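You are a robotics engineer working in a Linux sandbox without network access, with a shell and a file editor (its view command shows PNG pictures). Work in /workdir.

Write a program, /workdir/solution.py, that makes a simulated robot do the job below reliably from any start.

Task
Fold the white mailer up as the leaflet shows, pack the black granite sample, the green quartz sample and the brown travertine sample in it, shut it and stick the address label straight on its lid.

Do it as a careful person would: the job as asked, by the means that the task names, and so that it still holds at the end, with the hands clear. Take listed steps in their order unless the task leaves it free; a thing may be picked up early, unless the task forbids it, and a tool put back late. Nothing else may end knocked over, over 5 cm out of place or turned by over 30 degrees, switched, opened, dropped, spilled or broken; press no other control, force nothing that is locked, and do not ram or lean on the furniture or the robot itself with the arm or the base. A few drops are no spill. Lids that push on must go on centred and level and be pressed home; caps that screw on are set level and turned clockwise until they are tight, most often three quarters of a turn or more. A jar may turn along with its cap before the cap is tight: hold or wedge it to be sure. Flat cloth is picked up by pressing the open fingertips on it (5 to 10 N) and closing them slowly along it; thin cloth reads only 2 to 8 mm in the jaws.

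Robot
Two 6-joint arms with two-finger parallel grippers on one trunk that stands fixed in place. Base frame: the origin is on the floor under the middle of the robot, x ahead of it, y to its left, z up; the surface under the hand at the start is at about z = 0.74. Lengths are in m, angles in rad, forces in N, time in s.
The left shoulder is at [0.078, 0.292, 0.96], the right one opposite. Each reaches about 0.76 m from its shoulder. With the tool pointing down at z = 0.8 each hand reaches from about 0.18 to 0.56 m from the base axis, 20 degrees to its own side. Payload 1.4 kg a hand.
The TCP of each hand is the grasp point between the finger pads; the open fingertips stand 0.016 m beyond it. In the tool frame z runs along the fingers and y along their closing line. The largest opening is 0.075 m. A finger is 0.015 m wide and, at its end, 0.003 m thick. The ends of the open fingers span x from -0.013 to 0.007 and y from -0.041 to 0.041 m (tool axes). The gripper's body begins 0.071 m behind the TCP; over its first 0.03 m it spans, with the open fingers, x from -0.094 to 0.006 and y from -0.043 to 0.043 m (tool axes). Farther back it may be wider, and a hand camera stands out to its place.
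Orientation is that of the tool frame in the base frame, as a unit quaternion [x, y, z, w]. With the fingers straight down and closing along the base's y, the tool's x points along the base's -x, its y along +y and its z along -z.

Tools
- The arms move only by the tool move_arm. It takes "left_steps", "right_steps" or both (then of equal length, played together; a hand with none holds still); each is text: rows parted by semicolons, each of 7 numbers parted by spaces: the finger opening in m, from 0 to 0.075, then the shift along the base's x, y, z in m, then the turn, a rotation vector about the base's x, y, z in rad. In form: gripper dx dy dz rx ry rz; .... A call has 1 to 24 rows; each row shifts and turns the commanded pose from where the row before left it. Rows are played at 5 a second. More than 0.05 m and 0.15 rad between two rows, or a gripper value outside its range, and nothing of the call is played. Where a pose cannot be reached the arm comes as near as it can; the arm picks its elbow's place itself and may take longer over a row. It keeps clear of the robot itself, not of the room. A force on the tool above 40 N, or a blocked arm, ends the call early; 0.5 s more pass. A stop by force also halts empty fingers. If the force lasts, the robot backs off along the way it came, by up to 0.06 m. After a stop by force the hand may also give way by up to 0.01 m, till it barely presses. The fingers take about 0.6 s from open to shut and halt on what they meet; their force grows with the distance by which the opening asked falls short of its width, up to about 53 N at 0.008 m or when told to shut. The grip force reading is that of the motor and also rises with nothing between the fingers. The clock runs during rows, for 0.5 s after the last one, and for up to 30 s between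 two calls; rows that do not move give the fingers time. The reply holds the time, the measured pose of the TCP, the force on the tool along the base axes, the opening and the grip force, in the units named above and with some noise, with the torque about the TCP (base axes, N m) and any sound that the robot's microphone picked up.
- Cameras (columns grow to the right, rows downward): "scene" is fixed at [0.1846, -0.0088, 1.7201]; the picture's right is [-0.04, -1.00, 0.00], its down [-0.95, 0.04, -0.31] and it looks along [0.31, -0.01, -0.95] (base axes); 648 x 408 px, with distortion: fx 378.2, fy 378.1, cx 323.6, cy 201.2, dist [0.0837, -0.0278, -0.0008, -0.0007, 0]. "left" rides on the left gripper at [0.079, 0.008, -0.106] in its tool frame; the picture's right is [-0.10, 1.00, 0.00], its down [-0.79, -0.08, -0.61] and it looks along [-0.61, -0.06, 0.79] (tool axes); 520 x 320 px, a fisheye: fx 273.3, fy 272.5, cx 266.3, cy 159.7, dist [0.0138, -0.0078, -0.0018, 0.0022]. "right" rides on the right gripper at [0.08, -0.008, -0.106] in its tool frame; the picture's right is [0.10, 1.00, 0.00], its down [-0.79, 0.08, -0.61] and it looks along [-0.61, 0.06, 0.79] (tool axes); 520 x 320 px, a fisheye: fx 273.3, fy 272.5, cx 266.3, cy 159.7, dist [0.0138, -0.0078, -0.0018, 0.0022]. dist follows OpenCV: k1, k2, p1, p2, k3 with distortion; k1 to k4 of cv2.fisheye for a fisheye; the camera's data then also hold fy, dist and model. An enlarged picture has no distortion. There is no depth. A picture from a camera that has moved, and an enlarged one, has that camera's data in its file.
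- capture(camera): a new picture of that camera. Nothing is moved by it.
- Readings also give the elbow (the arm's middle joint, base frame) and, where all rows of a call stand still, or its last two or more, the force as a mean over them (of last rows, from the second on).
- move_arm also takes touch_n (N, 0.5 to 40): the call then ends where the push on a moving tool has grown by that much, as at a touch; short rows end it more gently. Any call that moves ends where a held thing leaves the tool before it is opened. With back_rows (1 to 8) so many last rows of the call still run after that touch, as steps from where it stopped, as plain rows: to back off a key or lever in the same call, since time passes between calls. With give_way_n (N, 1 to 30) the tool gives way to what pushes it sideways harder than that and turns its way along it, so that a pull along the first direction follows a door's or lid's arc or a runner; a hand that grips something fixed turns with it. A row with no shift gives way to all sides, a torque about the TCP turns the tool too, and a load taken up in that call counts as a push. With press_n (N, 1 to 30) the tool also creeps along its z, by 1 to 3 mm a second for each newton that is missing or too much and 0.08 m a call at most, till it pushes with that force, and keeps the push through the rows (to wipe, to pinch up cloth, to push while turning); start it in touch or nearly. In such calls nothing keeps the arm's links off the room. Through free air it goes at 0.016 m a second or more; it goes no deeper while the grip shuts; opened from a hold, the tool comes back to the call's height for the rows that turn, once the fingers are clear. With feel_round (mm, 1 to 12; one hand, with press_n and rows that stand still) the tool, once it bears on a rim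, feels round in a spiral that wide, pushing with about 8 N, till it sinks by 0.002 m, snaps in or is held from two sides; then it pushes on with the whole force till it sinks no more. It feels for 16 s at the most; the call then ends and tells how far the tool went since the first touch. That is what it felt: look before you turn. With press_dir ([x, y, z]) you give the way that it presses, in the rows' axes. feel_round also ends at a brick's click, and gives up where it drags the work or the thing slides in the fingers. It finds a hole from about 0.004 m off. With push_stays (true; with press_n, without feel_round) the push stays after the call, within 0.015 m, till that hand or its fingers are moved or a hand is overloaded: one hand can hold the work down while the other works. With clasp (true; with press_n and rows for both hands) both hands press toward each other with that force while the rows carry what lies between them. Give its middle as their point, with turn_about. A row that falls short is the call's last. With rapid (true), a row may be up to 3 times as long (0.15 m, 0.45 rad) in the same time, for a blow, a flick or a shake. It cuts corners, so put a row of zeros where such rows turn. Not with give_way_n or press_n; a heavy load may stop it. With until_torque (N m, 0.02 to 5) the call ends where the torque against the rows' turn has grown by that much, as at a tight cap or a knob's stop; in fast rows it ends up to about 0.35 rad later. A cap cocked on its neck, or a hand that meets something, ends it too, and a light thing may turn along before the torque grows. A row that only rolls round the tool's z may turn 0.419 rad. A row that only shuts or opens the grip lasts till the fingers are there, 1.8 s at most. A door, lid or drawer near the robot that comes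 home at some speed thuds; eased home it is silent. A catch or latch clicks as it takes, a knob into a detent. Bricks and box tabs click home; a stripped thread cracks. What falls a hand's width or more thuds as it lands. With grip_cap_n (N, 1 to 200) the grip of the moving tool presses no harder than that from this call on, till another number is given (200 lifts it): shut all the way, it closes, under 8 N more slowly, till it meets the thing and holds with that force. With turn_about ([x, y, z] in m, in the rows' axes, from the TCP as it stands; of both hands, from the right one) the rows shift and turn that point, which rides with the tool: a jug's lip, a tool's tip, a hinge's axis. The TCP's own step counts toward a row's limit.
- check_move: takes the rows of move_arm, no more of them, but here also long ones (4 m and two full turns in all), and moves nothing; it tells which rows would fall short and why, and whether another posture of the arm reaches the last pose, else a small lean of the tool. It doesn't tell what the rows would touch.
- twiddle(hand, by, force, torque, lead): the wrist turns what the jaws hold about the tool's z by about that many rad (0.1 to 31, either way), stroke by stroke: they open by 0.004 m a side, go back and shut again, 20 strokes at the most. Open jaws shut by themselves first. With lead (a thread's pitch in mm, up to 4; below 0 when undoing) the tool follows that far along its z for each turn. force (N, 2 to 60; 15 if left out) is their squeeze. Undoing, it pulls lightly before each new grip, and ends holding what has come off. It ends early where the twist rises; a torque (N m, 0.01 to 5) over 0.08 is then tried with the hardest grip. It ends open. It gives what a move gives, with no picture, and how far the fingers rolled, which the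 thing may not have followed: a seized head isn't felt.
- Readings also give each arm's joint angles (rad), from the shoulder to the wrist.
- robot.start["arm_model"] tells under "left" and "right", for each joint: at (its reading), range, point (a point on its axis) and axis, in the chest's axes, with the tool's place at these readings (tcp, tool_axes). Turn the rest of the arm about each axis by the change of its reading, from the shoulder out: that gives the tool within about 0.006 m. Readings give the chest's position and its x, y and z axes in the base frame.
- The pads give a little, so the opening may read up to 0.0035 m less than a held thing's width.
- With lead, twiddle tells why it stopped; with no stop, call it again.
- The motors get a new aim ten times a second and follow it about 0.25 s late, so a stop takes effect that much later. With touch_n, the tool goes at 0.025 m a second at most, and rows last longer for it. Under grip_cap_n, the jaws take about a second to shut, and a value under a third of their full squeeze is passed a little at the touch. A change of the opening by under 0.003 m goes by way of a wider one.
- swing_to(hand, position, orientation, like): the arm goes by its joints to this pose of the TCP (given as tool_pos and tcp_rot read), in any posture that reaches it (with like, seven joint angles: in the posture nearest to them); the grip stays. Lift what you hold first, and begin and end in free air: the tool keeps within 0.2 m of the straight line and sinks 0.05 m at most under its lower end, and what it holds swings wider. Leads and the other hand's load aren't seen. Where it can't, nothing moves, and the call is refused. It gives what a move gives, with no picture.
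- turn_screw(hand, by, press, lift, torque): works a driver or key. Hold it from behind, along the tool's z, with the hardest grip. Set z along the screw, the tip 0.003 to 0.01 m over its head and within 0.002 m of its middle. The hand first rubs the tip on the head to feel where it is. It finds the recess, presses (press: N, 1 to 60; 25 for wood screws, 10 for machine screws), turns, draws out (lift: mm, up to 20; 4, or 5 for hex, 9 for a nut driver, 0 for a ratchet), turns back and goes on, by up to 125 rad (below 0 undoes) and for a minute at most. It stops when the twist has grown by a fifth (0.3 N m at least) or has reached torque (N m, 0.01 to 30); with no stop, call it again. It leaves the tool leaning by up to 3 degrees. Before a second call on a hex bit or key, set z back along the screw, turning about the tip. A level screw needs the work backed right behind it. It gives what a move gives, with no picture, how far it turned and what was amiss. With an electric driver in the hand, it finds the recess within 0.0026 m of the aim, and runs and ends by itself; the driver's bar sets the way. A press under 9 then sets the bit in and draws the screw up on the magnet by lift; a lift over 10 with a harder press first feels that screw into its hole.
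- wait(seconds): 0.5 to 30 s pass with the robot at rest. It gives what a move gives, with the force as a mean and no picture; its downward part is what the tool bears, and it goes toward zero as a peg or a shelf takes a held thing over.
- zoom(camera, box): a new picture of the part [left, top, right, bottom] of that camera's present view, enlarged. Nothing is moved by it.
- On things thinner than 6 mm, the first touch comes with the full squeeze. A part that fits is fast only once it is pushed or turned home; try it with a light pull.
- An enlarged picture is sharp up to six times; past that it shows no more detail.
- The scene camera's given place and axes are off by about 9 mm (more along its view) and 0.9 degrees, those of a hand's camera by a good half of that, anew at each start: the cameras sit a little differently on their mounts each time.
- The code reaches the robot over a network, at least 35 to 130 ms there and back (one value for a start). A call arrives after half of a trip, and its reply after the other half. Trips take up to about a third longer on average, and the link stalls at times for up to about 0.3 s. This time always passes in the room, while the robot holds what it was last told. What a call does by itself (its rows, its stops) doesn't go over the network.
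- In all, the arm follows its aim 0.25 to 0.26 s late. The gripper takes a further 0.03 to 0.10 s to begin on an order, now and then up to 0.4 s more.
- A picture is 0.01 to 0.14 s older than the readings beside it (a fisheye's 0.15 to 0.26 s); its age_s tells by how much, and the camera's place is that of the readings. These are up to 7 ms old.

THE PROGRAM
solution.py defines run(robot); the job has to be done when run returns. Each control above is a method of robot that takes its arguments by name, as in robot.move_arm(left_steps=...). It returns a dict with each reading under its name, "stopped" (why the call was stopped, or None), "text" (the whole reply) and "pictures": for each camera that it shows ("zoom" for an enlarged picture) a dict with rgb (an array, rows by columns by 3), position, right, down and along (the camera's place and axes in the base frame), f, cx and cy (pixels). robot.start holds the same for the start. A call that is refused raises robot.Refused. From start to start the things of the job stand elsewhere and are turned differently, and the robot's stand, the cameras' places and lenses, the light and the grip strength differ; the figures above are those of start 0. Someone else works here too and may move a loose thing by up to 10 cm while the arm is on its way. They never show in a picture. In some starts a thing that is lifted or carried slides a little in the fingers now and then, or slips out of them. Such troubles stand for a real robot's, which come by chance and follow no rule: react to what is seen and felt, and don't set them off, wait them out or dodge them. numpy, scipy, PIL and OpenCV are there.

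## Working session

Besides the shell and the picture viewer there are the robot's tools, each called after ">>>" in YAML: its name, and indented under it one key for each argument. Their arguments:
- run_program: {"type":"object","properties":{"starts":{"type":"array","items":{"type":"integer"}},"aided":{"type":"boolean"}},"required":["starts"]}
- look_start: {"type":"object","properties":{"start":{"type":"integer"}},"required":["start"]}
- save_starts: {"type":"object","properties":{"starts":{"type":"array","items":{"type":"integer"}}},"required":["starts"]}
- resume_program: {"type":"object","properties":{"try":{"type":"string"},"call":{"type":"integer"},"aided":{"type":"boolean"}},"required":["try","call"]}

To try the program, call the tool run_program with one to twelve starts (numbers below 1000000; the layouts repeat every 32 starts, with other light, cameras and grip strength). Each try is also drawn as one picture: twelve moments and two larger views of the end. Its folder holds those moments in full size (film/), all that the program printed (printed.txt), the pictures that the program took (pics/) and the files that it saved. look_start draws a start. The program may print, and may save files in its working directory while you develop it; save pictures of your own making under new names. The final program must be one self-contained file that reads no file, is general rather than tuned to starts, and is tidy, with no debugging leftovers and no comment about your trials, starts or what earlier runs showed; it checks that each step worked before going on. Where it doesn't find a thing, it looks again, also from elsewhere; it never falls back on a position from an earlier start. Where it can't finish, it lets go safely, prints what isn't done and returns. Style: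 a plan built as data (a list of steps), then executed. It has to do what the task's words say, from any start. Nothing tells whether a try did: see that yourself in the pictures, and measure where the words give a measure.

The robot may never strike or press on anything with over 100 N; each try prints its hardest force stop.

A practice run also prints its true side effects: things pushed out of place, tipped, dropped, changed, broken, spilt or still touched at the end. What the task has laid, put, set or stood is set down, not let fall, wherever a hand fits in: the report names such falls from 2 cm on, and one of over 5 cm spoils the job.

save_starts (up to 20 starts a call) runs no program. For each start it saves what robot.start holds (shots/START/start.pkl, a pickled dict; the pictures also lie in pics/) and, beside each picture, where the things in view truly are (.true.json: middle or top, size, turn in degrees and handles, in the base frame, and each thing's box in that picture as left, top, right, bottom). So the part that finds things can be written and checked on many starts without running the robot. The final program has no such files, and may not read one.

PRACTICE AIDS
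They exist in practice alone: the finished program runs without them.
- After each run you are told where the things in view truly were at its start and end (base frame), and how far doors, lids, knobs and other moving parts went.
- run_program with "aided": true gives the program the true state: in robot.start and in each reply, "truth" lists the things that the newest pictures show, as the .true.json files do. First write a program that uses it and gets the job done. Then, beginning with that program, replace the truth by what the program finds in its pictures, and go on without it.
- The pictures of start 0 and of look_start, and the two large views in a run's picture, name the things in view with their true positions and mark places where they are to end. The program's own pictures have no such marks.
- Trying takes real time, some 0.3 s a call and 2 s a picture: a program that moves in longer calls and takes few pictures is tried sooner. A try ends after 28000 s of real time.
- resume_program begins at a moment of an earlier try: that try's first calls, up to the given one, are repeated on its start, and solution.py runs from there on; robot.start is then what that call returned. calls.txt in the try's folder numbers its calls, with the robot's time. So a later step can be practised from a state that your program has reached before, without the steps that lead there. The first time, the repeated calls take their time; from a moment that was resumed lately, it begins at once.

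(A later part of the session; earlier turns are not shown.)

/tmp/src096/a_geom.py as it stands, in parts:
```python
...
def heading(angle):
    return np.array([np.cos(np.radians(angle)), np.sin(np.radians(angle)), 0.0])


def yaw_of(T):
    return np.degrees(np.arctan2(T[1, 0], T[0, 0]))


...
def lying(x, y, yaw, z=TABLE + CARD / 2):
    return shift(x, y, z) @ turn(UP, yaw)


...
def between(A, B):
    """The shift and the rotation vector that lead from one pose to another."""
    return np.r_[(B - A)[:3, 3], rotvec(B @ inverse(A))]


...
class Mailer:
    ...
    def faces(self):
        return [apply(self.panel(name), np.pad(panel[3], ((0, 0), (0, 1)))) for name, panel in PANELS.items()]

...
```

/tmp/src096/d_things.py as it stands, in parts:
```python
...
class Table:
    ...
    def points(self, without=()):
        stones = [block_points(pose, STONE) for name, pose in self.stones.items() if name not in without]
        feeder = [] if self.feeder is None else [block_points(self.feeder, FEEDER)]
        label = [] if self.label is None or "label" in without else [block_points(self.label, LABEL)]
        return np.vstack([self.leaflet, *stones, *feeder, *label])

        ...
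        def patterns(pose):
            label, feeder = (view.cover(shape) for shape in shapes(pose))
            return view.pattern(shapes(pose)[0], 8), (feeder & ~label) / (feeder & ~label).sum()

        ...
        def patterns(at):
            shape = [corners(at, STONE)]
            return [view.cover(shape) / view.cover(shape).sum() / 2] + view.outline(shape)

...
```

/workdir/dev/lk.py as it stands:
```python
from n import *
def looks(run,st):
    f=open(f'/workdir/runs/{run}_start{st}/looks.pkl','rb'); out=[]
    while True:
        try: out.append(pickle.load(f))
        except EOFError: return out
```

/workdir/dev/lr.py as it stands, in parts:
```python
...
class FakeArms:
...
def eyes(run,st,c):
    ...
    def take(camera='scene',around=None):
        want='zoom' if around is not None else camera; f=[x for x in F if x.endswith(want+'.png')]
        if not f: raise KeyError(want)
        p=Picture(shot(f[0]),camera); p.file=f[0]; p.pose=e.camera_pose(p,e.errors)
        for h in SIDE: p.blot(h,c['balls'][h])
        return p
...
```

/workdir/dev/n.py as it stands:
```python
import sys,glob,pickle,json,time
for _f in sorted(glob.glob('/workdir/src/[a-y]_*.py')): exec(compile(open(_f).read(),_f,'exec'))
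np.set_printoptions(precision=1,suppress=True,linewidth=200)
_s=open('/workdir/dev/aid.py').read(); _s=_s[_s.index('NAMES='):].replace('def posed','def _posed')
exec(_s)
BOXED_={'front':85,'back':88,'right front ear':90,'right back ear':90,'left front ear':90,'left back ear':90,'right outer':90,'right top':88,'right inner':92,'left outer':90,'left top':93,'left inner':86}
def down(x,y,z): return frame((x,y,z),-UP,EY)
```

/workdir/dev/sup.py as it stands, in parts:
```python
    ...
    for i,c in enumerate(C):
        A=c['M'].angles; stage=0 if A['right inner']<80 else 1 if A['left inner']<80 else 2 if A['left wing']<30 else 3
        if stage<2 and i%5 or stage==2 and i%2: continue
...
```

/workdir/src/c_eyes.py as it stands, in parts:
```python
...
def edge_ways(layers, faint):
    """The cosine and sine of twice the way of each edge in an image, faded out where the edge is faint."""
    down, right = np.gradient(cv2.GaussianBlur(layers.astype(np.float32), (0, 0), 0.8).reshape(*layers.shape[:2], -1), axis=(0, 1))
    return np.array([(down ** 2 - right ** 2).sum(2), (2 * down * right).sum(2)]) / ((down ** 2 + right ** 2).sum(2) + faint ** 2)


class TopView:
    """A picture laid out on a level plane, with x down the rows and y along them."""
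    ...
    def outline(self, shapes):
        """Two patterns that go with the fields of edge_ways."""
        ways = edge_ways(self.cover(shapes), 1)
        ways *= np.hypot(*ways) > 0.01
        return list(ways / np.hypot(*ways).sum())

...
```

```bash
cd /workdir/dev; cat > se.py <<'EOF'
from lr import *
ST=[64,65,66,68,69,70,71,72,74,77,79]; part=int(sys.argv[1]); E=[]
def find(s,fields,patterns,yaws,height,mask):
    best=(None,-np.inf)
    for yaw in yaws:
        pose,score=lying(*s.middle[:2],yaw,height),0
        for field,pattern in zip(fields,patterns(pose)):
            size=np.abs(np.argwhere(pattern)-s.half).max(); k=pattern[s.half-size:s.half+size+1,s.half-size:s.half+size+1]
            score+=cv2.filter2D((field*s.known).astype(np.float32),-1,k,borderType=cv2.BORDER_CONSTANT)
        score=score-9*mask
        if score.max()>best[1]: best=(lying(*s.points.reshape(-1,3)[score.argmax(),:2],yaw,height),score.max())
    return best
for st in ST[part::2]:
    for i,c in list(enumerate(looks('096',st))):
        A=c['M'].angles; stage=0 if A['right inner']<80 else 1 if A['left inner']<80 else 2 if A['left wing']<30 else 3 if A['lid']<70 else 4
        if c['n']-c['n0']<3 or i%2 or (st==68 and c['n']>590): continue
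        e=eyes('096',st,c); M=c['M']; p=e.take(); rng=np.random.default_rng(i); mid=M.pose[:3,3]+heading(rng.uniform(0,360))*70
        v=TopView(p,(*mid[:2],TABLE+CARD),480,4); mask=np.linalg.norm(v.points-v.middle,axis=2)>130; yaws=yaw_of(M.pose)+2+np.arange(-30,31,5)
        tint=np.log(v.rgb[...,2]+12)-np.log(v.rgb[...,0]+12); grey=np.clip((tint-p.white+0.22)/0.08,-1,1); g2=np.clip((tint-p.white+0.3)/0.1,-1,1)
        ew=list(edge_ways(np.dstack([tint*100,np.log(v.light+12)*30]),3)); F=lambda at:M.at(at).faces(); r=[]
        for f,pt in (([v.white],lambda at:[v.pattern(F(at),30)]),([grey],lambda at:[v.pattern(F(at),30)]),([g2],lambda at:[v.pattern(F(at),20)]),(ew,lambda at:v.outline(F(at))),([grey]+ew,lambda at:[v.pattern(F(at),30)*.5]+v.outline(F(at)))):
            d=between(M.pose,find(v,f,pt,yaws,TABLE+1.5,mask)[0]); r.append(np.hypot(*d[:2])+abs(d[5]))
        E.append([stage,*r])
E=np.array(E)
for s in range(5):
    if (E[:,0]==s).any(): print(s,(E[:,0]==s).sum(),np.percentile(E[E[:,0]==s,1:],[50,90,100],axis=0).T.round().tolist())
EOF
OMP_NUM_THREADS=1 python3 se.py 0 & OMP_NUM_THREADS=1 python3 se.py 1; wait; cat ../src/d_things.py
```

```text
0 1 [[10.0, 10.0, 10.0], [10.0, 10.0, 10.0], [7.0, 7.0, 7.0], [21.0, 21.0, 21.0], [17.0, 17.0, 17.0]]
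1 1 [[9.0, 9.0, 9.0], [9.0, 9.0, 9.0], [5.0, 5.0, 5.0], [9.0, 9.0, 9.0], [9.0, 9.0, 9.0]]
2 14 [[11.0, 25.0, 198.0], [13.0, 24.0, 99.0], [11.0, 144.0, 206.0], [19.0, 33.0, 41.0], [14.0, 20.0, 33.0]]
3 4 [[16.0, 29.0, 31.0], [16.0, 29.0, 31.0], [13.0, 19.0, 20.0], [13.0, 21.0, 24.0], [13.0, 21.0, 24.0]]
0 4 [[17.0, 29.0, 31.0], [17.0, 48.0, 58.0], [15.0, 51.0, 62.0], [13.0, 84.0, 111.0], [17.0, 25.0, 26.0]]
1 5 [[12.0, 24.0, 29.0], [13.0, 23.0, 28.0], [12.0, 43.0, 63.0], [13.0, 23.0, 27.0], [14.0, 23.0, 27.0]]
2 18 [[13.0, 19.0, 28.0], [14.0, 18.0, 28.0], [12.0, 20.0, 81.0], [16.0, 22.0, 30.0], [15.0, 19.0, 29.0]]
3 11 [[13.0, 18.0, 169.0], [13.0, 18.0, 25.0], [12.0, 18.0, 28.0], [11.0, 28.0, 69.0], [11.0, 28.0, 30.0]]
4 4 [[12.0, 16.0, 17.0], [12.0, 24.0, 28.0], [13.0, 17.0, 17.0], [12.0, 15.0, 16.0], [12.0, 15.0, 16.0]]


# ---------------------------------------------------------------- the other things on the table

STONES = ("black granite sample", "green quartz sample", "brown travertine sample")
STONE, FEEDER, LABEL = (45, 60, 16), (68, 101, 60), (56, 80, 0)
FEEDER_BEHIND, LABEL_ASIDE = 36, 18


def corners(T, size):
    return apply(T, [(u, v, z) for u, v in rectangle(*size[:2]) for z in (0, size[2])])


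def largest(mask):
    parts = ndimage.label(mask)[0]
    return parts == 1 + np.argmax(np.bincount(parts.ravel(), minlength=2)[1:])


class Table:
    """The table's extent and what stands on it: the leaflet, the feeder with its label and the samples."""

    def __init__(self, eyes):
        self.eyes = eyes
        self.stones = {}
        picture = eyes.take()
        view = TopView(picture, (550, 0, TABLE), 560, 3)
        yellow = (view.rgb[..., 1] - view.rgb[..., 2]) * view.known
        middle = np.abs(view.points - view.middle).max(-1) < 280
        wood = ndimage.binary_opening(yellow > 0.65 * np.percentile(yellow[middle], 96), iterations=2)
        wood &= largest(wood | view.cover(eyes.box.faces(), 25))
        rows, columns = (np.flatnonzero(wood.sum(axis) > 25)[[0, -1]] for axis in (1, 0))
        self.low, self.high = view.points[rows, columns, :2]
        self.wood = np.median(self._colour(view.rgb[wood]), 0)
        white = (view.white > 0) & view.known & ~view.cover(eyes.box.faces(), 20) & (view.points[..., 0] > self.high[0] - 330)
        board = view.points[largest(ndimage.binary_opening(ndimage.binary_closing(white, iterations=2), iterations=4))]
        board = board if len(board) else np.array([(self.high[0], 0, TABLE)])
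        foot = np.unique(np.round(board[board[:, 0] < board[:, 0].min() + 70] / 14), axis=0) * 14
        self.leaflet = np.vstack([foot + (z / 5, 0, z) for z in np.arange(0, 260, 20)])
        self.label = self.feeder = None
        self.see_label(picture)

    @staticmethod
    def _colour(rgb):
        red, green, blue = np.moveaxis(np.log(rgb + 12), -1, 0)
        return np.stack([(green - red) / 0.16, (blue - red) / 0.3, red / 0.7], -1)

    def room(self, points):
        """How far points lie within the table's edges."""
        return np.minimum(points[..., :2] - self.low, self.high - points[..., :2]).min(-1)

    def points(self, without=()):
        stones = [block_points(pose, STONE) for name, pose in self.stones.items() if name not in without]
        feeder = [] if self.feeder is None else [block_points(self.feeder, FEEDER)]
        label = [] if self.label is None or "label" in without else [block_points(self.label, LABEL)]
        return np.vstack([self.leaflet, *stones, *feeder, *label])

    def find_label(self, picture=None):
        """The pose of the label on its feeder, with y toward the feeder's far end."""
        def shapes(pose):
            return [corners(pose, LABEL)], [corners(pose @ shift(0, FEEDER_BEHIND, 0), (*FEEDER[:2], 0))]

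        def patterns(pose):
            label, feeder = (view.cover(shape) for shape in shapes(pose))
            return view.pattern(shapes(pose)[0], 8), (feeder & ~label) / (feeder & ~label).sum()

        height = TABLE + FEEDER[2]
        view = TopView(picture or self.eyes.take(), (550, 0, height), 480, 3)
        on_table = self.room(view.points) > -40
        pose, score = view.find([view.white * on_table, (view.light < 105) & on_table], patterns, np.arange(0, 360, 8), height)
        if score < 1.5:
            return None
        view = TopView(self.eyes.take(around=corners(pose, (110, 130, 0))), pose[:3, 3], 75, 0.6)

        def rims(pose):
            label = view.cover(shapes(pose)[0])
            within = label & ~view.cover([corners(pose, (LABEL[0] - 5, LABEL[1] - 5, 0))])
            around = view.cover(shapes(pose)[0], 4) & ~label
            return [within / within.sum() - around / around.sum()]

        return view.find([view.white], rims, yaw_of(pose) + np.arange(-9, 10), height)[0]

    def see_label(self, picture=None):
        """Looks for the label on its feeder; True if it is there."""
        self.label = self.find_label(picture)
        if self.label is not None:
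            self.feeder = self.label @ shift(0, FEEDER_BEHIND, -FEEDER[2])
        return self.label is not None

    def label_waits(self):
        """Whether the label is still where it was seen."""
        view = TopView(self.eyes.take(), self.label[:3, 3], 60, 2)
        place = view.cover([corners(self.label @ shift(0, 15, 0), (44, 40, 0))])
        return np.mean((view.white > 0)[place] & view.known[place]) > 0.25

    def _strange(self, view):
        """Positive where the table does not look like wood and zero where it is hidden; also the wood's colour and where it is open."""
        others = self.eyes.box.faces() + [self.leaflet] + ([] if self.feeder is None else [corners(self.feeder, FEEDER)])
        others += [] if self.label is None else [corners(self.label, LABEL)]
        bare, colour = (self.room(view.points) > 2) & ~view.cover(others, 4), self._colour(view.rgb)
        near_wood = bare & view.known & (np.linalg.norm(colour - self.wood, axis=-1) < 1.3)
        wood = np.median(colour[near_wood], 0) if near_wood.sum() > 200 else self.wood
        return np.clip(np.linalg.norm(colour - wood, axis=-1) * 2 - 1.7, -1, 1) * bare, wood, ~view.cover(others, 2)

    def _stone_near(self, picture, pose, reach, grain):
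        """The pose of the sample near a pose, how clear it is, and its colour."""
        def patterns(at):
            shape = [corners(at, STONE)]
            return [view.cover(shape) / view.cover(shape).sum() / 2] + view.outline(shape)

        view = TopView(picture, (*pose[:2, 3], TABLE + STONE[2]), reach, grain)
        strange, wood, free = self._strange(view)
        pose, score = view.find([strange, *edge_ways(self._colour(view.rgb), 0.08 * grain) * free], patterns, np.arange(0, 180, 3), TABLE)
        return pose, score, np.median(self._colour(view.rgb[view.cover([corners(pose, STONE)])]) - wood, 0)

    def find_stones(self, wanted):
        """Looks all over the table for these samples; True if each was found."""
        picture = self.eyes.take()
        view = TopView(picture, (500, 0, TABLE + STONE[2]), 480, 3)
        parts, count = ndimage.label(ndimage.binary_opening((self._strange(view)[0] > 0) & view.known, iterations=4))
        found = [self._stone_near(picture, shift(view.points[parts == i + 1].mean(0)), 62, 1.2) for i in range(min(count, 12))]
        found = [one for i, one in enumerate(found) if all(np.linalg.norm(one[0] - other[0]) > 30 for other in found[:i])]
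        found = sorted((one for one in found if one[1] > 0.7), key=lambda one: -one[1])[:len(wanted)]
        marks = {STONES[1]: lambda one: 2 * one[2][0] - one[2][1], STONES[2]: lambda one: -one[2][1], STONES[0]: lambda one: one[2][1]}
        if len(found) < len(wanted):
            return False
        for name in (name for name in marks if name in wanted):
            self.stones[name] = found.pop(np.argmax([marks[name](one) for one in found]))[0]
        return True

    def see_stone(self, name, camera):
        """Looks closely at where a sample should be; True if it is there, or nearly."""
        pose = self.stones[name]
        picture = self.eyes.take(camera, corners(pose, (120, 130, 16)) if camera == "scene" else None)
        pose, score, _ = self._stone_near(picture, pose, 62, 1)
        if score > 0.7:
            self.stones[name] = lying(*pose[:2, 3], yaw_of(self.stones[name]) + wrap(yaw_of(pose) - yaw_of(self.stones[name]), 180), TABLE)
        return score > 0.7
```

```bash
cd /workdir; cat src/g_places.py src/h_stones.py
```

```text
# ---------------------------------------------------------------- where to work

STANDING = {"front": 77, "back": 60}
BOXED = FLAT.bent({**{name: 90 for name in CREASES if "wing" not in name}, "lid": 0, "flap": 0})
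WING_SLANTS = (56, 42)


def grid(xs, ys, yaws, z=TABLE + CARD / 2):
    return np.array([lying(x, y, yaw, z) for x in xs for y in ys for yaw in yaws])


def moved(places, points):
    return points @ np.swapaxes(places[:, :3, :3], 1, 2) + places[:, None, :3, 3]


def apart(A, B):
    """How far a mailer has to go from one pose to another."""
    return np.linalg.norm((A - B)[..., :2, 3], axis=-1) + 170 * np.linalg.norm((A - B)[..., :2, 0], axis=-1)


def over_stones(balls, radii, middles):
    """The free space between balls and samples that lie at these spots."""
    low = (balls[..., 2] - radii < TABLE + STONE[2] + 25).reshape(-1, len(radii)).any(0)
    balls, radii = balls[..., None, low, :], radii[low]
    beside = np.linalg.norm(balls[..., :2] - middles[:, None], axis=-1) - np.hypot(*STONE[:2]) / 2
    return (np.hypot(np.maximum(beside, 0), np.maximum(balls[..., 2] - TABLE - STONE[2], 0)) - radii).min(-1, initial=99)


class Work:
    """A piece of work at the origin: points that the card sweeps, points that need the table, and poses of the hands.

    The side chains that a finger has to get under should not end right at the table's edge.
    """

    def __init__(self, card, feet, ways, scooped=()):
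        self.card, self.feet, self.ways = card, np.array(feet, float), [(hand, np.array(poses)) for hand, poses in ways]
        self.ends = np.array([(SIDE[hand] * CHAIN_END, 0, 0) for hand in scooped]).reshape(-1, 3)

    def sweep(self, places):
        """The balls that cover the card and the arms at these places, and their radii."""
        arms = [balls_at(hand, joints_for(hand, places[:, None] @ poses)[0], SCOOP_GAP).reshape(len(places), -1, 3) for hand, poses in self.ways]
        return (np.concatenate([moved(places, self.card)] + arms, 1),
                np.r_[np.zeros(len(self.card)), np.tile(RADII, sum(len(poses) for _, poses in self.ways))])

    def ease(self, job, places, care=1):
        """How well the work fits at these places; samples that are in its way count against it."""
        spare = np.min([job.arms.spare(hand, places[:, None] @ poses).min(1) for hand, poses in self.ways], 0)
        ease = np.minimum(spare, job.table.room(moved(places, self.feet)).min(1) / 2)
        ease = np.minimum(ease, 4 + np.abs(job.table.room(moved(places, self.ends)) - 10).min(1, initial=99) / 6)
        tree = cKDTree(job.table.points(without=STONES))
        stones = np.array([pose[:2, 3] for pose in job.table.stones.values()]).reshape(-1, 2)
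        in_way = np.full(len(places), 99.0)
        for part in np.array_split(np.flatnonzero(ease > min(ease.max(), 8) - 8), 1 + len(places) // 40):
            if len(part):
                balls, radii = self.sweep(places[part])
                free = np.minimum(tree.query(balls, distance_upper_bound=80)[0] - 6, before_chest(balls, radii)) - radii
                ease[part] = np.minimum(ease[part], free.min(1) * 0.8)
                free = over_stones(balls, radii, stones)
                in_way[part] = 1.2 * (free < 10).sum(1) + np.maximum(4 - free, 0) @ [name in job.stuck for name in job.table.stones]
        return np.minimum(ease, 8) + np.minimum(ease, 20) / 5 - care * in_way

    def best(self, job, places, costs=0):
        scores = self.ease(job, places) - costs
        return places[scores.argmax()], scores.max()


def piled(box, heights, step=5):
    return np.vstack([box.points()[::step] + UP * height for height in heights])


def taking_up(hand):
    poses = [scoop(-14, 60), scoop(-14, 0), *SCOOP_UP, *SCOOP_UNDER, *SCOOP_GRIP, chain_grip(), up(130, chain_grip()), up(270, chain_grip())]
    return Work(piled(FLAT, (0, 60), 3), [(-40 * SIDE[hand], 20, 0), (130 * SIDE[hand], 20, 0)], [(hand, sided(hand, np.array(poses)))], [hand])


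def twisting(hand):
    shares, other = np.linspace(0, 1, 5), OTHER[hand]
    grips = carried(hand, [twist(share) for share in shares])
    boxes = [hanging(FLAT.bent({"front": 135 * share}), hand, grip) for share, grip in zip(shares, grips)]
    fronts = [placed(box, other, front_grip(facing(box, other))) for box in boxes]
    return Work(np.vstack([box.points()[::5] for box in boxes]), [(500, 0, 0)], [(hand, grips), (other, [behind(70, fronts[0])] + fronts)])


def toppling(hand):
    def bearing(pose):
        pitch, height = np.degrees(np.arctan2(-pose[2, 1], pose[2, 2])), apply(pose, (0, 54, 0))[2] - TABLE
        return Mailer(pose, {"front": 77, "back": max(0, pitch - np.degrees(np.arcsin(min(height / 247, 1))))}).points()[::4]

    card = [bearing(pose) * (1, SIDE[hand], 1) for pose in TOPPLE[1:] + RIGHTING]
    card += [hanging(FLAT.bent({"front": 77}), hand, grip).points()[::4] for grip in carried(hand, [TOPPLE[0], RIGHTING[-1]])]
    return Work(np.vstack(card), [(x, y, 0) for x in (150, 250) for y in (-60, 60)], [(hand, carried(hand, TOPPLE + RIGHTING))])


def folding_sides(carrier):
    box = FLAT.bent(STANDING)
    both = [ear_push(box, end, angle) for end in EAR_LEANS for angle in (0, 75, 145)] + [ear_push(box, end, 0, 28) for end in EAR_LEANS]
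    both += [scoop(-14, 0), *SCOOP_UNDER, chain_push(30), chain_push(90), behind(70, ROLL_OUTSIDE), ROLL_OUTSIDE, *ROLL_OVER[1::2], SIDE_SEAT]
    own = {R: [ear_grip(60), ear_grip(97)], L: [brace(73), brace(93), ears_spread(50)[0], ears_spread(160)[0]]}
    own[carrier] += [chain_grip(), behind(55, chain_grip())]
    return Work(piled(box, (0, 60), 3), along_outline(rectangle(150, 80), 200), [(hand, sided(hand, np.array(both + own[hand]))) for hand in SIDE], SIDE)


def shutting(tucker):
    own = {tucker: [flap_grip(BOXED, 0), flap_grip(BOXED, 66), SHOEHORN], OTHER[tucker]: [lid_push(BOXED, 38), lid_push(BOXED, 90)]}
    for hand, slant in zip(own, WING_SLANTS):
        own[hand] += [wing_grip(BOXED, wing, lid, slant) for wing, lid in ((0, 0), (94, 0), (94, 40))]
    return Work(BOXED.points()[::3], along_outline(rectangle(150, 80), 200), [(hand, sided(hand, np.array(poses))) for hand, poses in own.items()])


def shutting_place(tucker):
    return lying(425, -72 * SIDE[tucker], -90)


def slide_way(job, goal):
    """Poses through which the flat blank slides to a goal clear of the feeder and the leaflet, with the points that it sweeps."""
    start, tree, rim = job.box.pose, cKDTree(job.table.points(without=STONES)), FLAT.points()[::3]
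    wanted = min(18, tree.query(moved(np.array([start, goal]), rim))[0].min() - 4)
    vias = np.r_[[goal], grid(np.arange(300, 481, 30), np.arange(-90, 151, 30), [yaw_of(blend(start, goal, share)) for share in (0, 0.5, 1)])]
    vias = vias[tree.query(moved(vias, rim), distance_upper_bound=20)[0].min(1) > wanted]
    for via in vias[np.argsort(apart(start, vias) + 1.1 * apart(vias, goal))[:30]]:
        steps = [blend(a, b, share) for a, b in ((start, via), (via, goal)) for share in np.linspace(0, 1, 2 + int(apart(a, b) / 20))]
        swept = moved(np.array(steps), rim).reshape(-1, 3)
        if tree.query(swept, distance_upper_bound=20)[0].min() > wanted:
            return [via, goal], swept
    return None, None


def best_places(job):
    """The least ease of the work, the hand that carries the blank, the way it is slid, the places, and balls that cover all of it."""
    options = []
    for hand in SIDE:
        starts = np.r_[[job.box.pose], grid(np.r_[330:371:10, 390:471:20], np.arange(-90, 151, 30), np.arange(-114, -71, 6))]
        far = apart(starts, job.box.pose)
        scores = taking_up(hand).ease(job, starts) - np.where(far > 1, 3 + far / 100, 0)
        for i in np.argsort(-scores)[:8]:
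            slide, swept = slide_way(job, starts[i]) if i else ([], NOTHING)
            if slide is not None:
                break
        else:
            continue
        sides = grid(np.arange(345, 451, 15), np.arange(-75, 151, 15), (-100, -95, -90, -85))
        drift = np.min([apart(sides, shift(-15, 0, 0) @ shutting_place(tucker)) for tucker in SIDE], 0)
        works = {"start": (taking_up(hand), starts[i], scores[i])}
        for name, work, places, costs in (
                ("twist", twisting(hand), grid((20, 0, -20, -40), (0, -40, 40), [0], 30), 0),
                ("topple", toppling(hand), grid(np.arange(310, 441, 15), SIDE[hand] * np.arange(-60, 91, 15), SIDE[hand] * np.arange(-20, 6, 4), 0), 0),
                ("sides", folding_sides(hand), sides, drift / 60)):
            works[name] = (work, *work.best(job, places, costs))
        scores = [score for _, _, score in works.values()]
        options.append((min(scores) + np.mean(scores), hand, slide, swept, works))
    require(options, "there is no room to work in")
    _, hand, slide, swept, works = max(options, key=lambda option: option[0])
    sweeps = [work.sweep(place[None]) for work, place, _ in works.values()] + [(swept[None], np.zeros(len(swept)))]
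    needed = np.concatenate([balls[0] for balls, _ in sweeps]), np.concatenate([radii for _, radii in sweeps])
    ease = min(work.ease(job, place[None], 0)[0] for work, place, _ in works.values())
    return ease, hand, slide, {name: place for name, (_, place, _) in works.items()}, needed


# ---------------------------------------------------------------- moving the samples

PACKING = [(hand, 30, 3) for hand in SIDE]
ANY_WAY = [(hand, *lean) for hand in SIDE for lean in ((30, 3), (15, 2), (0, 0), (-15, 0), (40, 5), (46, 15))]


def raised(points):
    return points[points[:, 2] > TABLE + 2 * CARD]


def over(poses):
    return up(50, behind(25, poses))


def grip_ease(job, box, hand, name, poses, gap):
    """How well a hand can come down to these poses at a sample, beside a mailer."""
    poses, room = np.array([poses, over(poses)]), Room(raised(np.vstack([box.points(), job.table.points([name])])), floor=0)
    return np.minimum(job.arms.spare(hand, poses), 4 + room.clearance(balls_at(hand, joints_for(hand, poses)[0], gap)).min(-1)).min(0)


def stone_hold(job, name, ways, box=None):
    """The best of some ways (hand, lean, shortfall) to grip a sample: its ease, the hand, the turn from the sample, the grip and the width."""
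    options = []
    for hand in sorted({way[0] for way in ways}):
        grips = [(yaw, stone_grip(*way[1:]), STONE[yaw // 90 % 2], abs(way[1] - 30) / 10) for yaw in (0, 90, 180, 270) for way in ways if way[0] == hand]
        poses = np.array([job.table.stones[name] @ turn(UP, yaw) @ grip for yaw, grip, _, _ in grips])
        options += [(min(ease, 9) + ease / 50 - (width - STONE[0]) / 5 - cost, ease, hand, yaw, grip, width)
                    for ease, (yaw, grip, width, cost) in zip(grip_ease(job, box or job.box, hand, name, poses, 72), grips)]
    return max(options, key=lambda option: option[0])[1:]


def find_stone(job, name):
    """Makes sure where a sample lies, if need be by looking all over the table."""
    if not job.table.see_stone(name, "scene"):
        job.rest(L, R)
        job.look()
        find_stones(job)


def pick_stone(job, name, ways):
    """Lifts a sample; returns the hand, the turn from the sample, the grip and the width."""
    arms, stones = job.arms, job.table.stones
    for _ in range(4):
        ease, hand, yaw, grip, width = stone_hold(job, name, ways)
        require(ease > -2, "the %s cannot be gripped" % name)
        before = stones[name]
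        job.rest(OTHER[hand])
        job.travel(hand, over(before @ turn(UP, yaw) @ grip), min(WIDE, width + 25))
        if not job.table.see_stone(name, hand):
            job.rest(hand)
            find_stone(job, name)
        elif apart(stones[name], before) < 45:
            break
    else:
        raise Trouble("the %s does not stay in place" % name)
    T = stones[name] @ turn(UP, yaw) @ grip
    arms.go(hand, up(26, T))
    arms.settle({hand: up(22, T)})
    arms.touch(hand, 30, 6)
    require((arms.pose(hand) - T)[2, 3] < 8, "a finger has come down on the %s" % name)
    arms.lift(hand, 2)
    arms.grip(hand, width - 5, width + 4, "the " + name)
    arms.carrying, job.put_down = hand, lambda: (job.travel(hand, over(T), without=[name]), set_stone(job, hand, T, width))
    arms.go(hand, up(25, arms.aim[hand]), within_reach(hand, over(arms.aim[hand])))
    return hand, yaw, grip, width


def set_stone(job, hand, T, width):
    """Lowers the sample from above a pose till it bears on something, and lets go."""
    arms = job.arms
    above = arms.aim[hand]
    if arms.go(hand, up(18, T), touch_n=12):
        arms.go(hand, above)
        raise Trouble("the sample has met something on its way down")
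    arms.settle({hand: up(16, T)})
    require(arms.touch(hand, 45, 6), "the sample does not come to rest")
    arms.carrying = None
    arms.jaws(hand, min(WIDE, width + 11))
    arms.go(hand, up(24, arms.aim[hand]), above)


def parking(job, name, needed=(NOTHING, np.zeros(1))):
    """Where a sample would be clear of the balls that the work needs, and easy to take again.

    Returns how good that is, the way to grip it, the spot for that grip and the sample's pose there.
    """
    spots = np.mgrid[215:680:12, -460:480:12].reshape(2, -1).T
    spots = spots[job.table.room(spots) > 30]
    spots = spots[cKDTree(job.things(without=[name])[:, :2]).query(spots)[0] > 50]
    free = np.concatenate([over_stones(*needed, part) for part in np.array_split(spots, 40)])
    merit = np.minimum(np.minimum(free / 2 + 2, job.table.room(spots) / 2 - 13), 11)
    far = np.linalg.norm(spots - job.table.stones[name][:2, 3], axis=1)
    options = [(-99, None, None, job.table.stones[name])]
    for way in ANY_WAY:
        ease, hand, yaw, grip, width = stone_hold(job, name, [way])
        if ease > -2:
            poses = np.array([lying(*spot, np.degrees(np.arctan2(*(spot - SHOULDER[hand][:2])[::-1])) - 90, TABLE) for spot in spots])
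            now = np.minimum(ease, grip_ease(job, job.box, hand, name, poses @ grip, 72))
            later = grip_ease(job, BOXED.at(job.places["sides"]), hand, name, poses @ stone_grip(), 72)
            scores = np.min([now, later, merit], 0) + 5 * np.minimum(now, 0) - far / 200 - way[2] / 5 - (width - STONE[0]) / 5
            options.append((scores.max(), way, poses[scores.argmax()], poses[scores.argmax()] @ turn(UP, -yaw)))
    return max(options, key=lambda option: option[0])


def park_stone(job, name, way, spot, _):
    hand, yaw, grip, width = pick_stone(job, name, [way])
    job.travel(hand, over(spot @ grip), without=[name], bulk=25)
    set_stone(job, hand, spot @ grip, width)
    job.table.stones[name] = spot @ turn(UP, -yaw)


def clearing(job, needed):
    """The moves for samples that lie in the way of the folding, or that the folded mailer would stand before.

    A sample that is hard to grip may go by way of a handier spot.  Also tells how far each is still in the way.
    """
    moves, stones, now = [], job.table.stones, dict(job.table.stones)
    for name in sorted(STONES, key=lambda name: -stone_hold(job, name, ANY_WAY)[0]):
        free = over_stones(*needed, now[name][None, :2, 3])[0]
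        if free < 4 or stone_hold(job, name, ANY_WAY, BOXED.at(job.places["sides"]))[0] < 3:
            steps = [parking(job, name, needed)]
            if free < 4 and steps[0][0] < 4:
                first = parking(job, name)
                stones[name] = first[-1]
                steps = max(steps, [first, parking(job, name, needed)], key=lambda way: min(step[0] for step in way) - 3 * len(way))
            good = min(step[0] for step in steps) > min(0, free / 2)
            moves += [(name, *step[1:]) for step in steps if good]
            stones[name] = steps[-1][-1] if good else now[name]
    job.table.stones = now
    return moves, {name: max(0, 2 - over_stones(*needed, pose[None, :2, 3])[0]) for name, pose in stones.items()}


def choose_places(job):
    """Settles the places for the work, round those samples that cannot be laid elsewhere."""
    job.stuck, options = [], []
    for _ in range(3):
        ease, job.carrier, job.slide, job.places, needed = best_places(job)
        job.moves, in_way = clearing(job, needed)
        options.append((min(ease, 4) - sum(in_way.values()), job.carrier, job.slide, job.places, job.moves))
        worst = max(in_way, key=in_way.get)
        if not in_way[worst] or worst in job.stuck:
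            break
        job.stuck.append(worst)
    _, job.carrier, job.slide, job.places, job.moves = max(options, key=lambda option: option[0])


def clear_stones(job):
    for move in job.moves:
        park_stone(job, *move)


def draw_near(job, name):
    """Drags a sample that is too far off to be gripped toward the robot, under a fingertip."""
    arms, top = job.arms, job.table.stones[name][:3, 3] + UP * STONE[2]
    hand = min(SIDE, key=lambda one: np.linalg.norm(top - SHOULDER[one]))
    T = lying(*top[:2], np.degrees(np.arctan2(*(top - SHOULDER[hand])[1::-1])) - 90, top[2]) @ stone_grip(48, 12)
    job.rest(OTHER[hand])
    job.travel(hand, up(35, T), 0)
    bear_down(job, hand, T, 6)
    arms.go(hand, shift(-60 * unit(T[:3, 2] * (1, 1, 0))) @ arms.aim[hand], step=8, press_n=6, press_dir=[0, 0, -1])
    arms.lift(hand, 60)
    job.rest(hand)
    find_stone(job, name)


def make_way(job, name):
    """Gets at a sample that cannot be gripped: moves the box if that is in the way, else the sample."""
    tree = cKDTree(job.table.points())
    places = [place for place in grid((390, 425), np.arange(-120, 121, 30), [-90]) if tree.query(BOXED.at(place).points())[0].min() > 35]
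    scores = [min(stone_hold(job, name, ANY_WAY, BOXED.at(place))[0], 8) - apart(place, job.box.pose) / 100 for place in places]
    if scores and max(scores) > 0:
        move_box(job, places[np.argmax(scores)])
    else:
        draw_near(job, name)


def pack_stone(job, name):
    """Lays a sample in the middle of the mailer, on those that are in it already."""
    job.release()
    job.places["sides"] = job.box.pose
    find_stone(job, name)
    if stone_hold(job, name, ANY_WAY)[0] < 0:
        make_way(job, name)
    if stone_hold(job, name, PACKING)[0] < 3:
        score, *move = parking(job, name)
        if score > 0:
            park_stone(job, name, *move)
    hand, _, grip, width = pick_stone(job, name, PACKING)
    level = CARD / 2 + STONE[2] * len(job.packed)
    job.approach(hand, shift(0, -8, 115) @ grip, 0, without=[name], bulk=22)
    set_stone(job, hand, job.on(hand, shift(0, 2, level) @ grip), width)
    job.packed.append(name)
    del job.table.stones[name]
```

```bash
cd /workdir; sed -n '1,/^def spread_ears/p' src/i_fold.py; cat dev/dry.py | head -70
```

```text
# ---------------------------------------------------------------- folding the walls

DRAG, UPRIGHT = 11, 86.5
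PUSHED = np.array([(u, 0, 0) for u in np.arange(-220, 221, 40)] + [(0, v, 0) for v in np.arange(-100, 281, 38)]
                  + [(u, v, 0) for u in (-100, -50, 50, 100) for v in (-90, 90, 180)]) + UP * CARD / 2


def bear_down(job, hand, T, force):
    """Sets a fingertip down at a pose from above, and presses."""
    job.arms.go(hand, up(12, T))
    job.arms.settle({hand: up(12, T)})
    require(job.arms.touch(hand, 30), "the %s hand does not find the mailer" % hand)
    job.arms.press(hand, force)


def slide_once(job, goal):
    """Draws the flat blank toward a pose under a fingertip of each hand."""
    arms, room = job.arms, Room(raised(job.things()), floor=0)
    tips = moved(np.array([blend(job.box.pose, goal, share) for share in np.linspace(0, 1, 5)]), PUSHED)
    poses, ease = {}, {}
    for hand in SIDE:
        poses[hand] = np.tile(lying(0, 0, -90) @ sided(hand, tool((0, 0, 0), 20, -18, 20)), tips.shape[:2] + (1, 1))
        poses[hand][..., :3, 3] = tips
        free = room.clearance(balls_at(hand, joints_for(hand, poses[hand])[0], 0)).min(-1)
        ease[hand] = np.min([arms.spare(hand, poses[hand]), free, job.table.room(tips) - 10], (0, 1))
    between_hands = (tips[:, :, None, 1] - tips[:, None, :, 1]).min(0)
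    score = np.minimum(np.minimum(ease[L][:, None], ease[R]), np.minimum(12, (between_hands - 90) / 6)) + np.minimum(between_hands, 260) / 100
    if score.max() < 4:
        return False
    paths = {hand: poses[hand][:, i] for hand, i in zip(SIDE, np.unravel_index(score.argmax(), score.shape))}
    before = job.box.pose
    for hand in SIDE:
        job.travel(hand, up(50, paths[hand][0]), 0)
    job.look(L, R, creep=0)
    if apart(before, job.box.pose) < 12:
        for hand in SIDE:
            bear_down(job, hand, paths[hand][0], DRAG - 5)
        for _ in range(4):
            steps = [blend(job.box.pose, goal, share) @ inverse(job.box.pose) for share in (0.25, 0.5, 0.75, 1)]
            tips = {hand: arms.pose(hand)[:3, 3] for hand in SIDE}
            outward = max(unit(apply(steps[-1], tip) - tip)[:2] @ unit((tip - SHOULDER[hand])[:2]) for hand, tip in tips.items()) > 0.3
            try:
                arms.move({hand: [shift(apply(step, tip) - tip) @ arms.aim[hand] for step in steps] for hand, tip in tips.items()},
                          step=5 if outward else 10, press_n=DRAG - 5 * outward, press_dir=[0, 0, -1], push_stays=True)
            except Trouble:
                break
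            finally:
                job.eyes.expect_pose(blend(job.box.pose, goal, 0.7), 8 + apart(job.box.pose, goal) / 4, 5)
            job.look(creep=0)
            if apart(job.box.pose, goal) < 10:
                break
        eased = {hand: shift((arms.pose(hand) - arms.aim[hand])[:3, 3] * (1, 1, 0)) @ arms.aim[hand] for hand in SIDE}
        arms.move({hand: [up(20, eased[hand]), up(80, eased[hand])] for hand in SIDE})
        job.look(L, R, creep=0)
    return True


def slide_blank(job):
    """Brings the flat blank to where a hand can get under its side."""
    for goal in job.slide:
        for _ in range(3):
            if apart(job.box.pose, goal) > (18 if goal is job.slide[-1] else 30):
                most = min(1, 50 / (1e-6 + abs(between(job.box.pose, goal)[5])))
                require(any(slide_once(job, blend(job.box.pose, goal, most * share)) for share in (1, 0.6, 0.3)), "the blank cannot be slid")


def hold_base(job, hand, others):
    """Bears down on the base with a fingertip, clear of the given poses of the other hand."""
    if job.holder == (hand, "base"):
        return
    job.release()
    holds = job.on(hand, BASE_HOLDS)
    balls = balls_at(hand, joints_for(hand, holds)[0], 0)
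    taken = balls_at(OTHER[hand], joints_for(OTHER[hand], job.on(OTHER[hand], others))[0], SCOOP_GAP)
    free = np.min([Room(raised(job.things()), other, floor=0).clearance(balls).min(1) for other in taken], 0)
    spare = np.minimum(job.arms.spare(hand, holds), job.arms.spare(hand, up(100, holds)))
    best = BASE_HOLDS[np.argmax(np.minimum(spare, free) + (spare + free) / 20)]
    if Room(NOTHING, job.arms.balls(OTHER[hand]), floor=0).clearance(balls_at(hand, joints_for(hand, job.on(hand, up(70, best)))[0], 0)).min() < 40:
        job.travel(OTHER[hand], job.on(OTHER[hand], scoop(-14, 110)))
    job.approach(hand, up(70, best), 0)
    bear_down(job, hand, job.on(hand, best), 18)
    job.holder = (hand, "base")


def get_under(job, hand, then):
    """Works a finger under the end of a flat side chain, and goes on through some more poses."""
    arms = job.arms
    for lower in (0, 2, -2, 4):
        job.approach(hand, scoop(-14, 60), SCOOP_GAP)
        beside = job.on(hand, scoop(-14, 0))
        arms.go(hand, up(12, beside))
        arms.settle({hand: up(12, beside)})
        level = (arms.pose(hand) - beside)[2, 3] if arms.touch(hand, 18, 6) else lower
        arms.go(hand, *up(level, job.on(hand, SCOOP_UP)), step=6)
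        arms.go(hand, *up(level, job.on(hand, SCOOP_UNDER[:2])), step=14)
        if SIDE[hand] * job.box.pose[:3, 0] @ (arms.pose(hand) - arms.aim[hand])[:3, 3] > 4:
            return arms.go(hand, *up(level, job.on(hand, SCOOP_UNDER[2:] + then)), step=14)
    raise Trouble("the %s hand does not get under the card" % hand)


def take_up(job):
    """Grips the blank by a side chain and lifts it."""
    arms, hand = job.arms, job.carrier
    hold_base(job, OTHER[hand], SCOOP_UP + SCOOP_UNDER)
    get_under(job, hand, SCOOP_GRIP)
    arms.go(hand, job.on(hand, chain_grip()), gap=25, step=10)
    arms.grip(hand, 1, 5, "the side of the blank")
    job.rest(OTHER[hand])
    arms.carrying, job.put_down = hand, lambda: (job.rest(OTHER[hand]), set_down(job))
    arms.lift(hand, 290, step=20)


def carry(job, T):
    """Takes the hanging blank through the air by the arm's joints, high enough for its far end."""
    hand = job.carrier
    way = arm_at(hand, np.linspace(*joints_for(hand, np.array([job.arms.aim[hand], T]))[0], 7)[1:])[0]
    lowest = [hanging(job.box, hand, pose).points()[:, 2].min() for pose in way]
    job.arms.go(hand, *[within_reach(hand, up(max(0, TABLE + 40 - low), pose)) for pose, low in zip(way, lowest)], step=16)


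def fold_front(job):
    """Folds the front wall in the air: one hand turns the wall and the other the blank."""
    arms, hand, other = job.arms, job.carrier, OTHER[job.carrier]

    def stage(share):
        grip = job.places["twist"] @ carried(hand, twist(share))
        box = hanging(job.box.bent({"front": max(135 * share, job.box.angles["front"])}), hand, grip)
        return box, {hand: grip, other: placed(box, other, front_grip(facing(box, other)))}

    def through(shares):
        arms.move({one: [stage(share)[1][one] for share in shares] for one in SIDE}, step=20)

    box, poses = stage(job.box.angles["front"] / 135)
    carry(job, poses[hand])
    arms.settle({hand: poses[hand]})
    arms.travel(other, behind(70, poses[other]), np.vstack([box.points(), job.table.points()]), WIDE)
    box = job.eyes.look_aloft([hanging(job.box, hand, arms.pose(hand), give) for give in (1, 1.3, 1.6, 2)], other)
    T = placed(box, other, front_grip(facing(box, other)))
    arms.settle({other: behind(70, T)})
    arms.go(other, T)
    arms.grip(other, 1, 5, "the front wall")
    arms.go(other, poses[other], step=15)
    through(np.linspace(max(0, job.box.angles["front"] / 135), 1, 11)[1:])
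    arms.wait(10)
    through((0.9, 0.8, 0.7, 0.63))
    arms.carrying = None
    arms.jaws(other, 40)
    arms.back_off(other, 70)
    arms.carrying = hand
    job.eyes.expect({"front": STANDING["front"]}, or_as_before=True)
    arms.travel(other, REST[other], np.vstack([hanging(job.box, hand, arms.pose(hand)).points(), job.table.points()]))


def fold_back(job):
    """Folds the back wall against the table by tipping the base over it."""
    arms, hand = job.arms, job.carrier
    there, back = (job.places["topple"] @ carried(hand, poses) for poses in (TOPPLE, RIGHTING))
    carry(job, there[0])
    arms.settle({hand: there[0]})
    arms.go(hand, *there[1:], step=20)
    arms.wait(15)
    arms.go(hand, *back, step=20)
    job.eyes.expect({"back": STANDING["back"]}, or_as_before=True)


def set_down(job):
    """Lays the blank where its sides are to be folded, or back where it lay if it is still flat."""
    arms, hand = job.arms, job.carrier
    place = job.places["sides" if job.box.angles["back"] > 45 else "start"]
    T = placed(Mailer(place), hand, chain_grip())
    carry(job, within_reach(hand, up(250, T)))
    arms.go(hand, *[within_reach(hand, up(height, T)) for height in (250, 170, 90, 10)], step=18)
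    arms.settle({hand: T})
    arms.carrying = None
    arms.go(hand, *[shift(place[:3, 0] * SIDE[hand] * out) @ T for out in (4, 8, 55)], gap=44, step=8)
    arms.go(hand, within_reach(hand, up(90, arms.aim[hand])))
    job.eyes.expect({hand + " " + name: 0 for name in CHAIN}, 3)
    job.eyes.expect_pose(place, 12, 5)
    job.look(hand)


def fold_ends(job):
    """Folds the front and the back wall up."""
    take_up(job)
    if job.box.angles["front"] < 60:
        fold_front(job)
    if job.box.angles["back"] < 45:
        fold_back(job)
    set_down(job)
    require(job.box.angles["front"] > 60 and job.box.angles["back"] > 45, "a wall has not stayed up")


def fold_ear(job, hand, end):
    """Pushes an ear in, well past square, so that it stays there."""
    arms, ear = job.arms, "%s %s ear" % (hand, end)
    if job.box.angles[ear] > 62:
        return
    hold_base(job, OTHER[hand], [ear_push(job.seen_by(hand), wall, angle) for wall in EAR_LEANS for angle in (75, 145)] + [chain_push(100)])
    now = max(job.box.angles[ear], 0)
    job.approach(hand, up(30, behind(70, ear_push(job.seen_by(hand), end, now, 28))), 0)
    box = job.seen_by(hand)
    start = job.on(hand, ear_push(box, end, now, 28))
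    arms.go(hand, up(8, start))
    arms.settle({hand: start})
    job.bending = {ear: 80}
    arms.go(hand, *job.on(hand, [ear_push(box, end, angle) for angle in np.linspace(now, 145, 8)]), step=12)
    arms.wait(7)
    arms.go(hand, *job.on(hand, [ear_push(box, end, angle) for angle in (115, 90, 65, 50)]), step=15)
    arms.go(hand, job.on(hand, up(30, behind(70, ear_push(box, end, 45, 12)))))
    job.eyes.expect({end: job.box.angles[end]}, 5)
    job.check_bend(hand)
    require(job.box.angles[ear] > 62, "the %s has not stayed in" % ear)


def hold_side(job, hand):
    """Grips a finished side and bears down on it."""
    if job.holder == (hand, "side"):
        return
    job.release()
    job.approach(hand, behind(75, SIDE_SEAT), 26)
    job.arms.go(hand, job.on(hand, SIDE_SEAT), step=15)
    job.arms.jaws(hand, 11)
    job.arms.touch(hand, 30)
    job.arms.press(hand, 16)
    job.arms.grip(hand, 5, 12, "the side")
    job.holder = (hand, "side")


def spread_ears(job, hand):
from lays import *
import n as N, traceback, inspect
PROF=np.array([[0,-6,2.5],[10,-17,5],[20,-27,7],[35,-42,13],[50,-62,21],[58,-88,25],[70,-94,28]],float)
def _fp():
    out=[]
    for d in np.arange(0,70.1,3.5):
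        xb=np.interp(d,PROF[:,0],PROF[:,1]); t=np.interp(d,PROF[:,0],PROF[:,2])
        for x in np.linspace(xb,6,max(2,int((6-xb)/6)+1)): out+=[[x,0,-d],[x,t,-d]]
    return np.array(out)
def _bx(x,y,z,step=8):
    P=np.stack(np.meshgrid(*[np.linspace(*r,max(2,int((r[1]-r[0])/step)+1)) for r in (x,y,z)]),-1).reshape(-1,3)
    return P[np.any([np.isclose(P[:,i],r[0])|np.isclose(P[:,i],r[1]) for i,r in enumerate((x,y,z))],0)]
FP=_fp(); BODY=np.vstack([_bx((-94,6),(-43,43),(-117,-87)),_bx((-14,80),(-13,13),(-140,-130)),_bx((72,100),(-21,21),(-144,-118))])
def hpts(g): f=FP+[0,g/2,0]; return np.vstack([f,f*[1,-1,1],BODY])
def card_clear(box,P,skip=()):
    best=(99,'',0)
    for n,p in PANELS.items():
        if n in skip: continue
        Q=apply(inverse(box.panel(n)),P); c=np.array(p[3],float); s=np.roll(c,-1,0)-c; nr=np.c_[s[:,1],-s[:,0]]/np.linalg.norm(s,axis=1)[:,None]
        d=np.hypot(np.maximum((Q[:,:2]@nr.T-(c*nr).sum(1)).max(1),0),np.maximum(np.abs(Q[:,2])-1.5,0)); i=d.argmin()
        if d[i]<best[0]: best=(d[i],sh(n),i)
    return best
def path_clear(box,poses,g,skip=(),n=8):
    H=hpts(g); best=(99,'',[0])
    for A,B in zip(poses,poses[1:] if len(poses)>1 else poses):
        for t in np.linspace(0,1,n):
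            d,w,i=card_clear(box,apply(blend(A,B,t),H),skip)
            if d<best[0]: best=(d,w,H[i])
    return best
class Fake:
    Refused=RuntimeError
    def __init__(s,job): s.job=job; s.T={h:REST[h]@shift(0,0,-TIP) for h in SIDE}; s.g={h:75. for h in SIDE}; s.t=0; s.rec=[]; s.n=0
    def rep(s,stop=None):
        d={'stopped':stop,'text':'click','time_s':s.t}
        for h in SIDE: d.update({h+'_tool_pos':s.T[h][:3,3]/1000,h+'_tcp_rot':Rotation.from_matrix(s.T[h][:3,:3]).as_quat(),h+'_opening':max(s.g[h],2.2)/1000,h+'_wrist_force':[0,0,0]})
        return d
    def wait(s,seconds): s.t+=seconds; return s.rep()
    def move_arm(s,**k):
        rows={h:np.array([[float(x) for x in r.split()] for r in k[h+'_steps'].split(';')]) for h in SIDE if h+'_steps' in k}; job=s.job; s.n+=1
        fr=[f for f in inspect.stack(0) if '/src/' in f.filename and not f.filename.endswith(('b_arms.py','f_job.py'))]
        via='travel' if any(f.function=='travel' for f in inspect.stack(0)) else ''
        where='%s:%d'%(fr[0].function,fr[0].lineno) if fr else 'x'; n=len(next(iter(rows.values()))); s.t+=n*.2+.6
        if 'touch_n' in k:
            for h in rows: rows[h]=rows[h][:1].copy(); rows[h][0,1:4]=unit(rows[h][0,1:4])*(.007 if 'side' in where else .022 if 'pick' in where else .012)
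            n=1
        res={h:dict(spare=99,card=(99,''),thing=99,arm=99,chest=99) for h in rows}; tree=cKDTree(job.table.points())
        for i in range(n):
            for h in rows:
                r=rows[h][i]; assert np.linalg.norm(r[1:4])<=.05 and np.linalg.norm(r[4:])<=.15 and 0<=r[0]<=.075,(where,r)
                s.g[h]=r[0]*1000; s.T[h]=nudge(np.r_[r[1:4]*1000,np.degrees(r[4:])],s.T[h][:3,3])@s.T[h]
            B={h:balls_at(h,joints_for(h,s.T[h]@shift(0,0,TIP))[0],s.g[h]) for h in SIDE}
            for h in rows:
                T=s.T[h]@shift(0,0,TIP); R_=res[h]; P=apply(T,hpts(s.g[h]))
                R_['spare']=min(R_['spare'],joints_for(h,T)[1]); R_['card']=min(R_['card'],card_clear(job.box,P)[:2]) if s.card and not job.arms.carrying else R_['card']
                R_['thing']=min(R_['thing'],tree.query(P[::3])[0].min(),(tree.query(B[h][-14:])[0]-RADII[-14:]).min()); R_['chest']=min(R_['chest'],np.maximum(P[:,0]-CHEST_X,P[:,2]-CHEST_Z).min())
                R_['arm']=min(R_['arm'],(np.linalg.norm(B[L][:,None]-B[R],axis=-1)-RADII-RADII[:,None]).min())
        for h in rows: s.rec.append((s.step,where+via[:1],h,res[h]))
        return s.rep('touch' if 'touch_n' in k else None)
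def _look(s,*h,**k): s.box=s.box.at(lying(*s.box.pose[:2,3],yaw_of(s.box.pose))); s.changed={}; s.support=1; return True
Eyes.look=_look; Table.see_stone=lambda *a:True; Table.see_label=lambda *a:True; Table.label_waits=lambda *a:False; Table.find_stones=lambda *a:True
Eyes.look_aloft=lambda s,g,h:g[0]; _sp=Arms.go
def _go(s,h,*p,**k):
    if k.get('touch_n')==12: k.pop('touch_n')
    return _sp(s,h,*p,**k)
Arms.go=_go
Arms.grip=lambda s,h,*a: s.jaws(h,0)
for _n in PATCH if 'PATCH' in globals() else ['get_under']:
    exec(compile('\n'*(inspect.getsourcelines(getattr(N,_n))[1]-1)+inspect.getsource(getattr(N,_n)).replace('] > 4:','] > -4:'),'/workdir/src/i_fold.py','exec'),N.__dict__)
def dry(k,card=True,upto=None):
    job=layout(k); r=Fake(job); r.card=card; job.arms.robot=job.eyes.robot=r; bad=None
```

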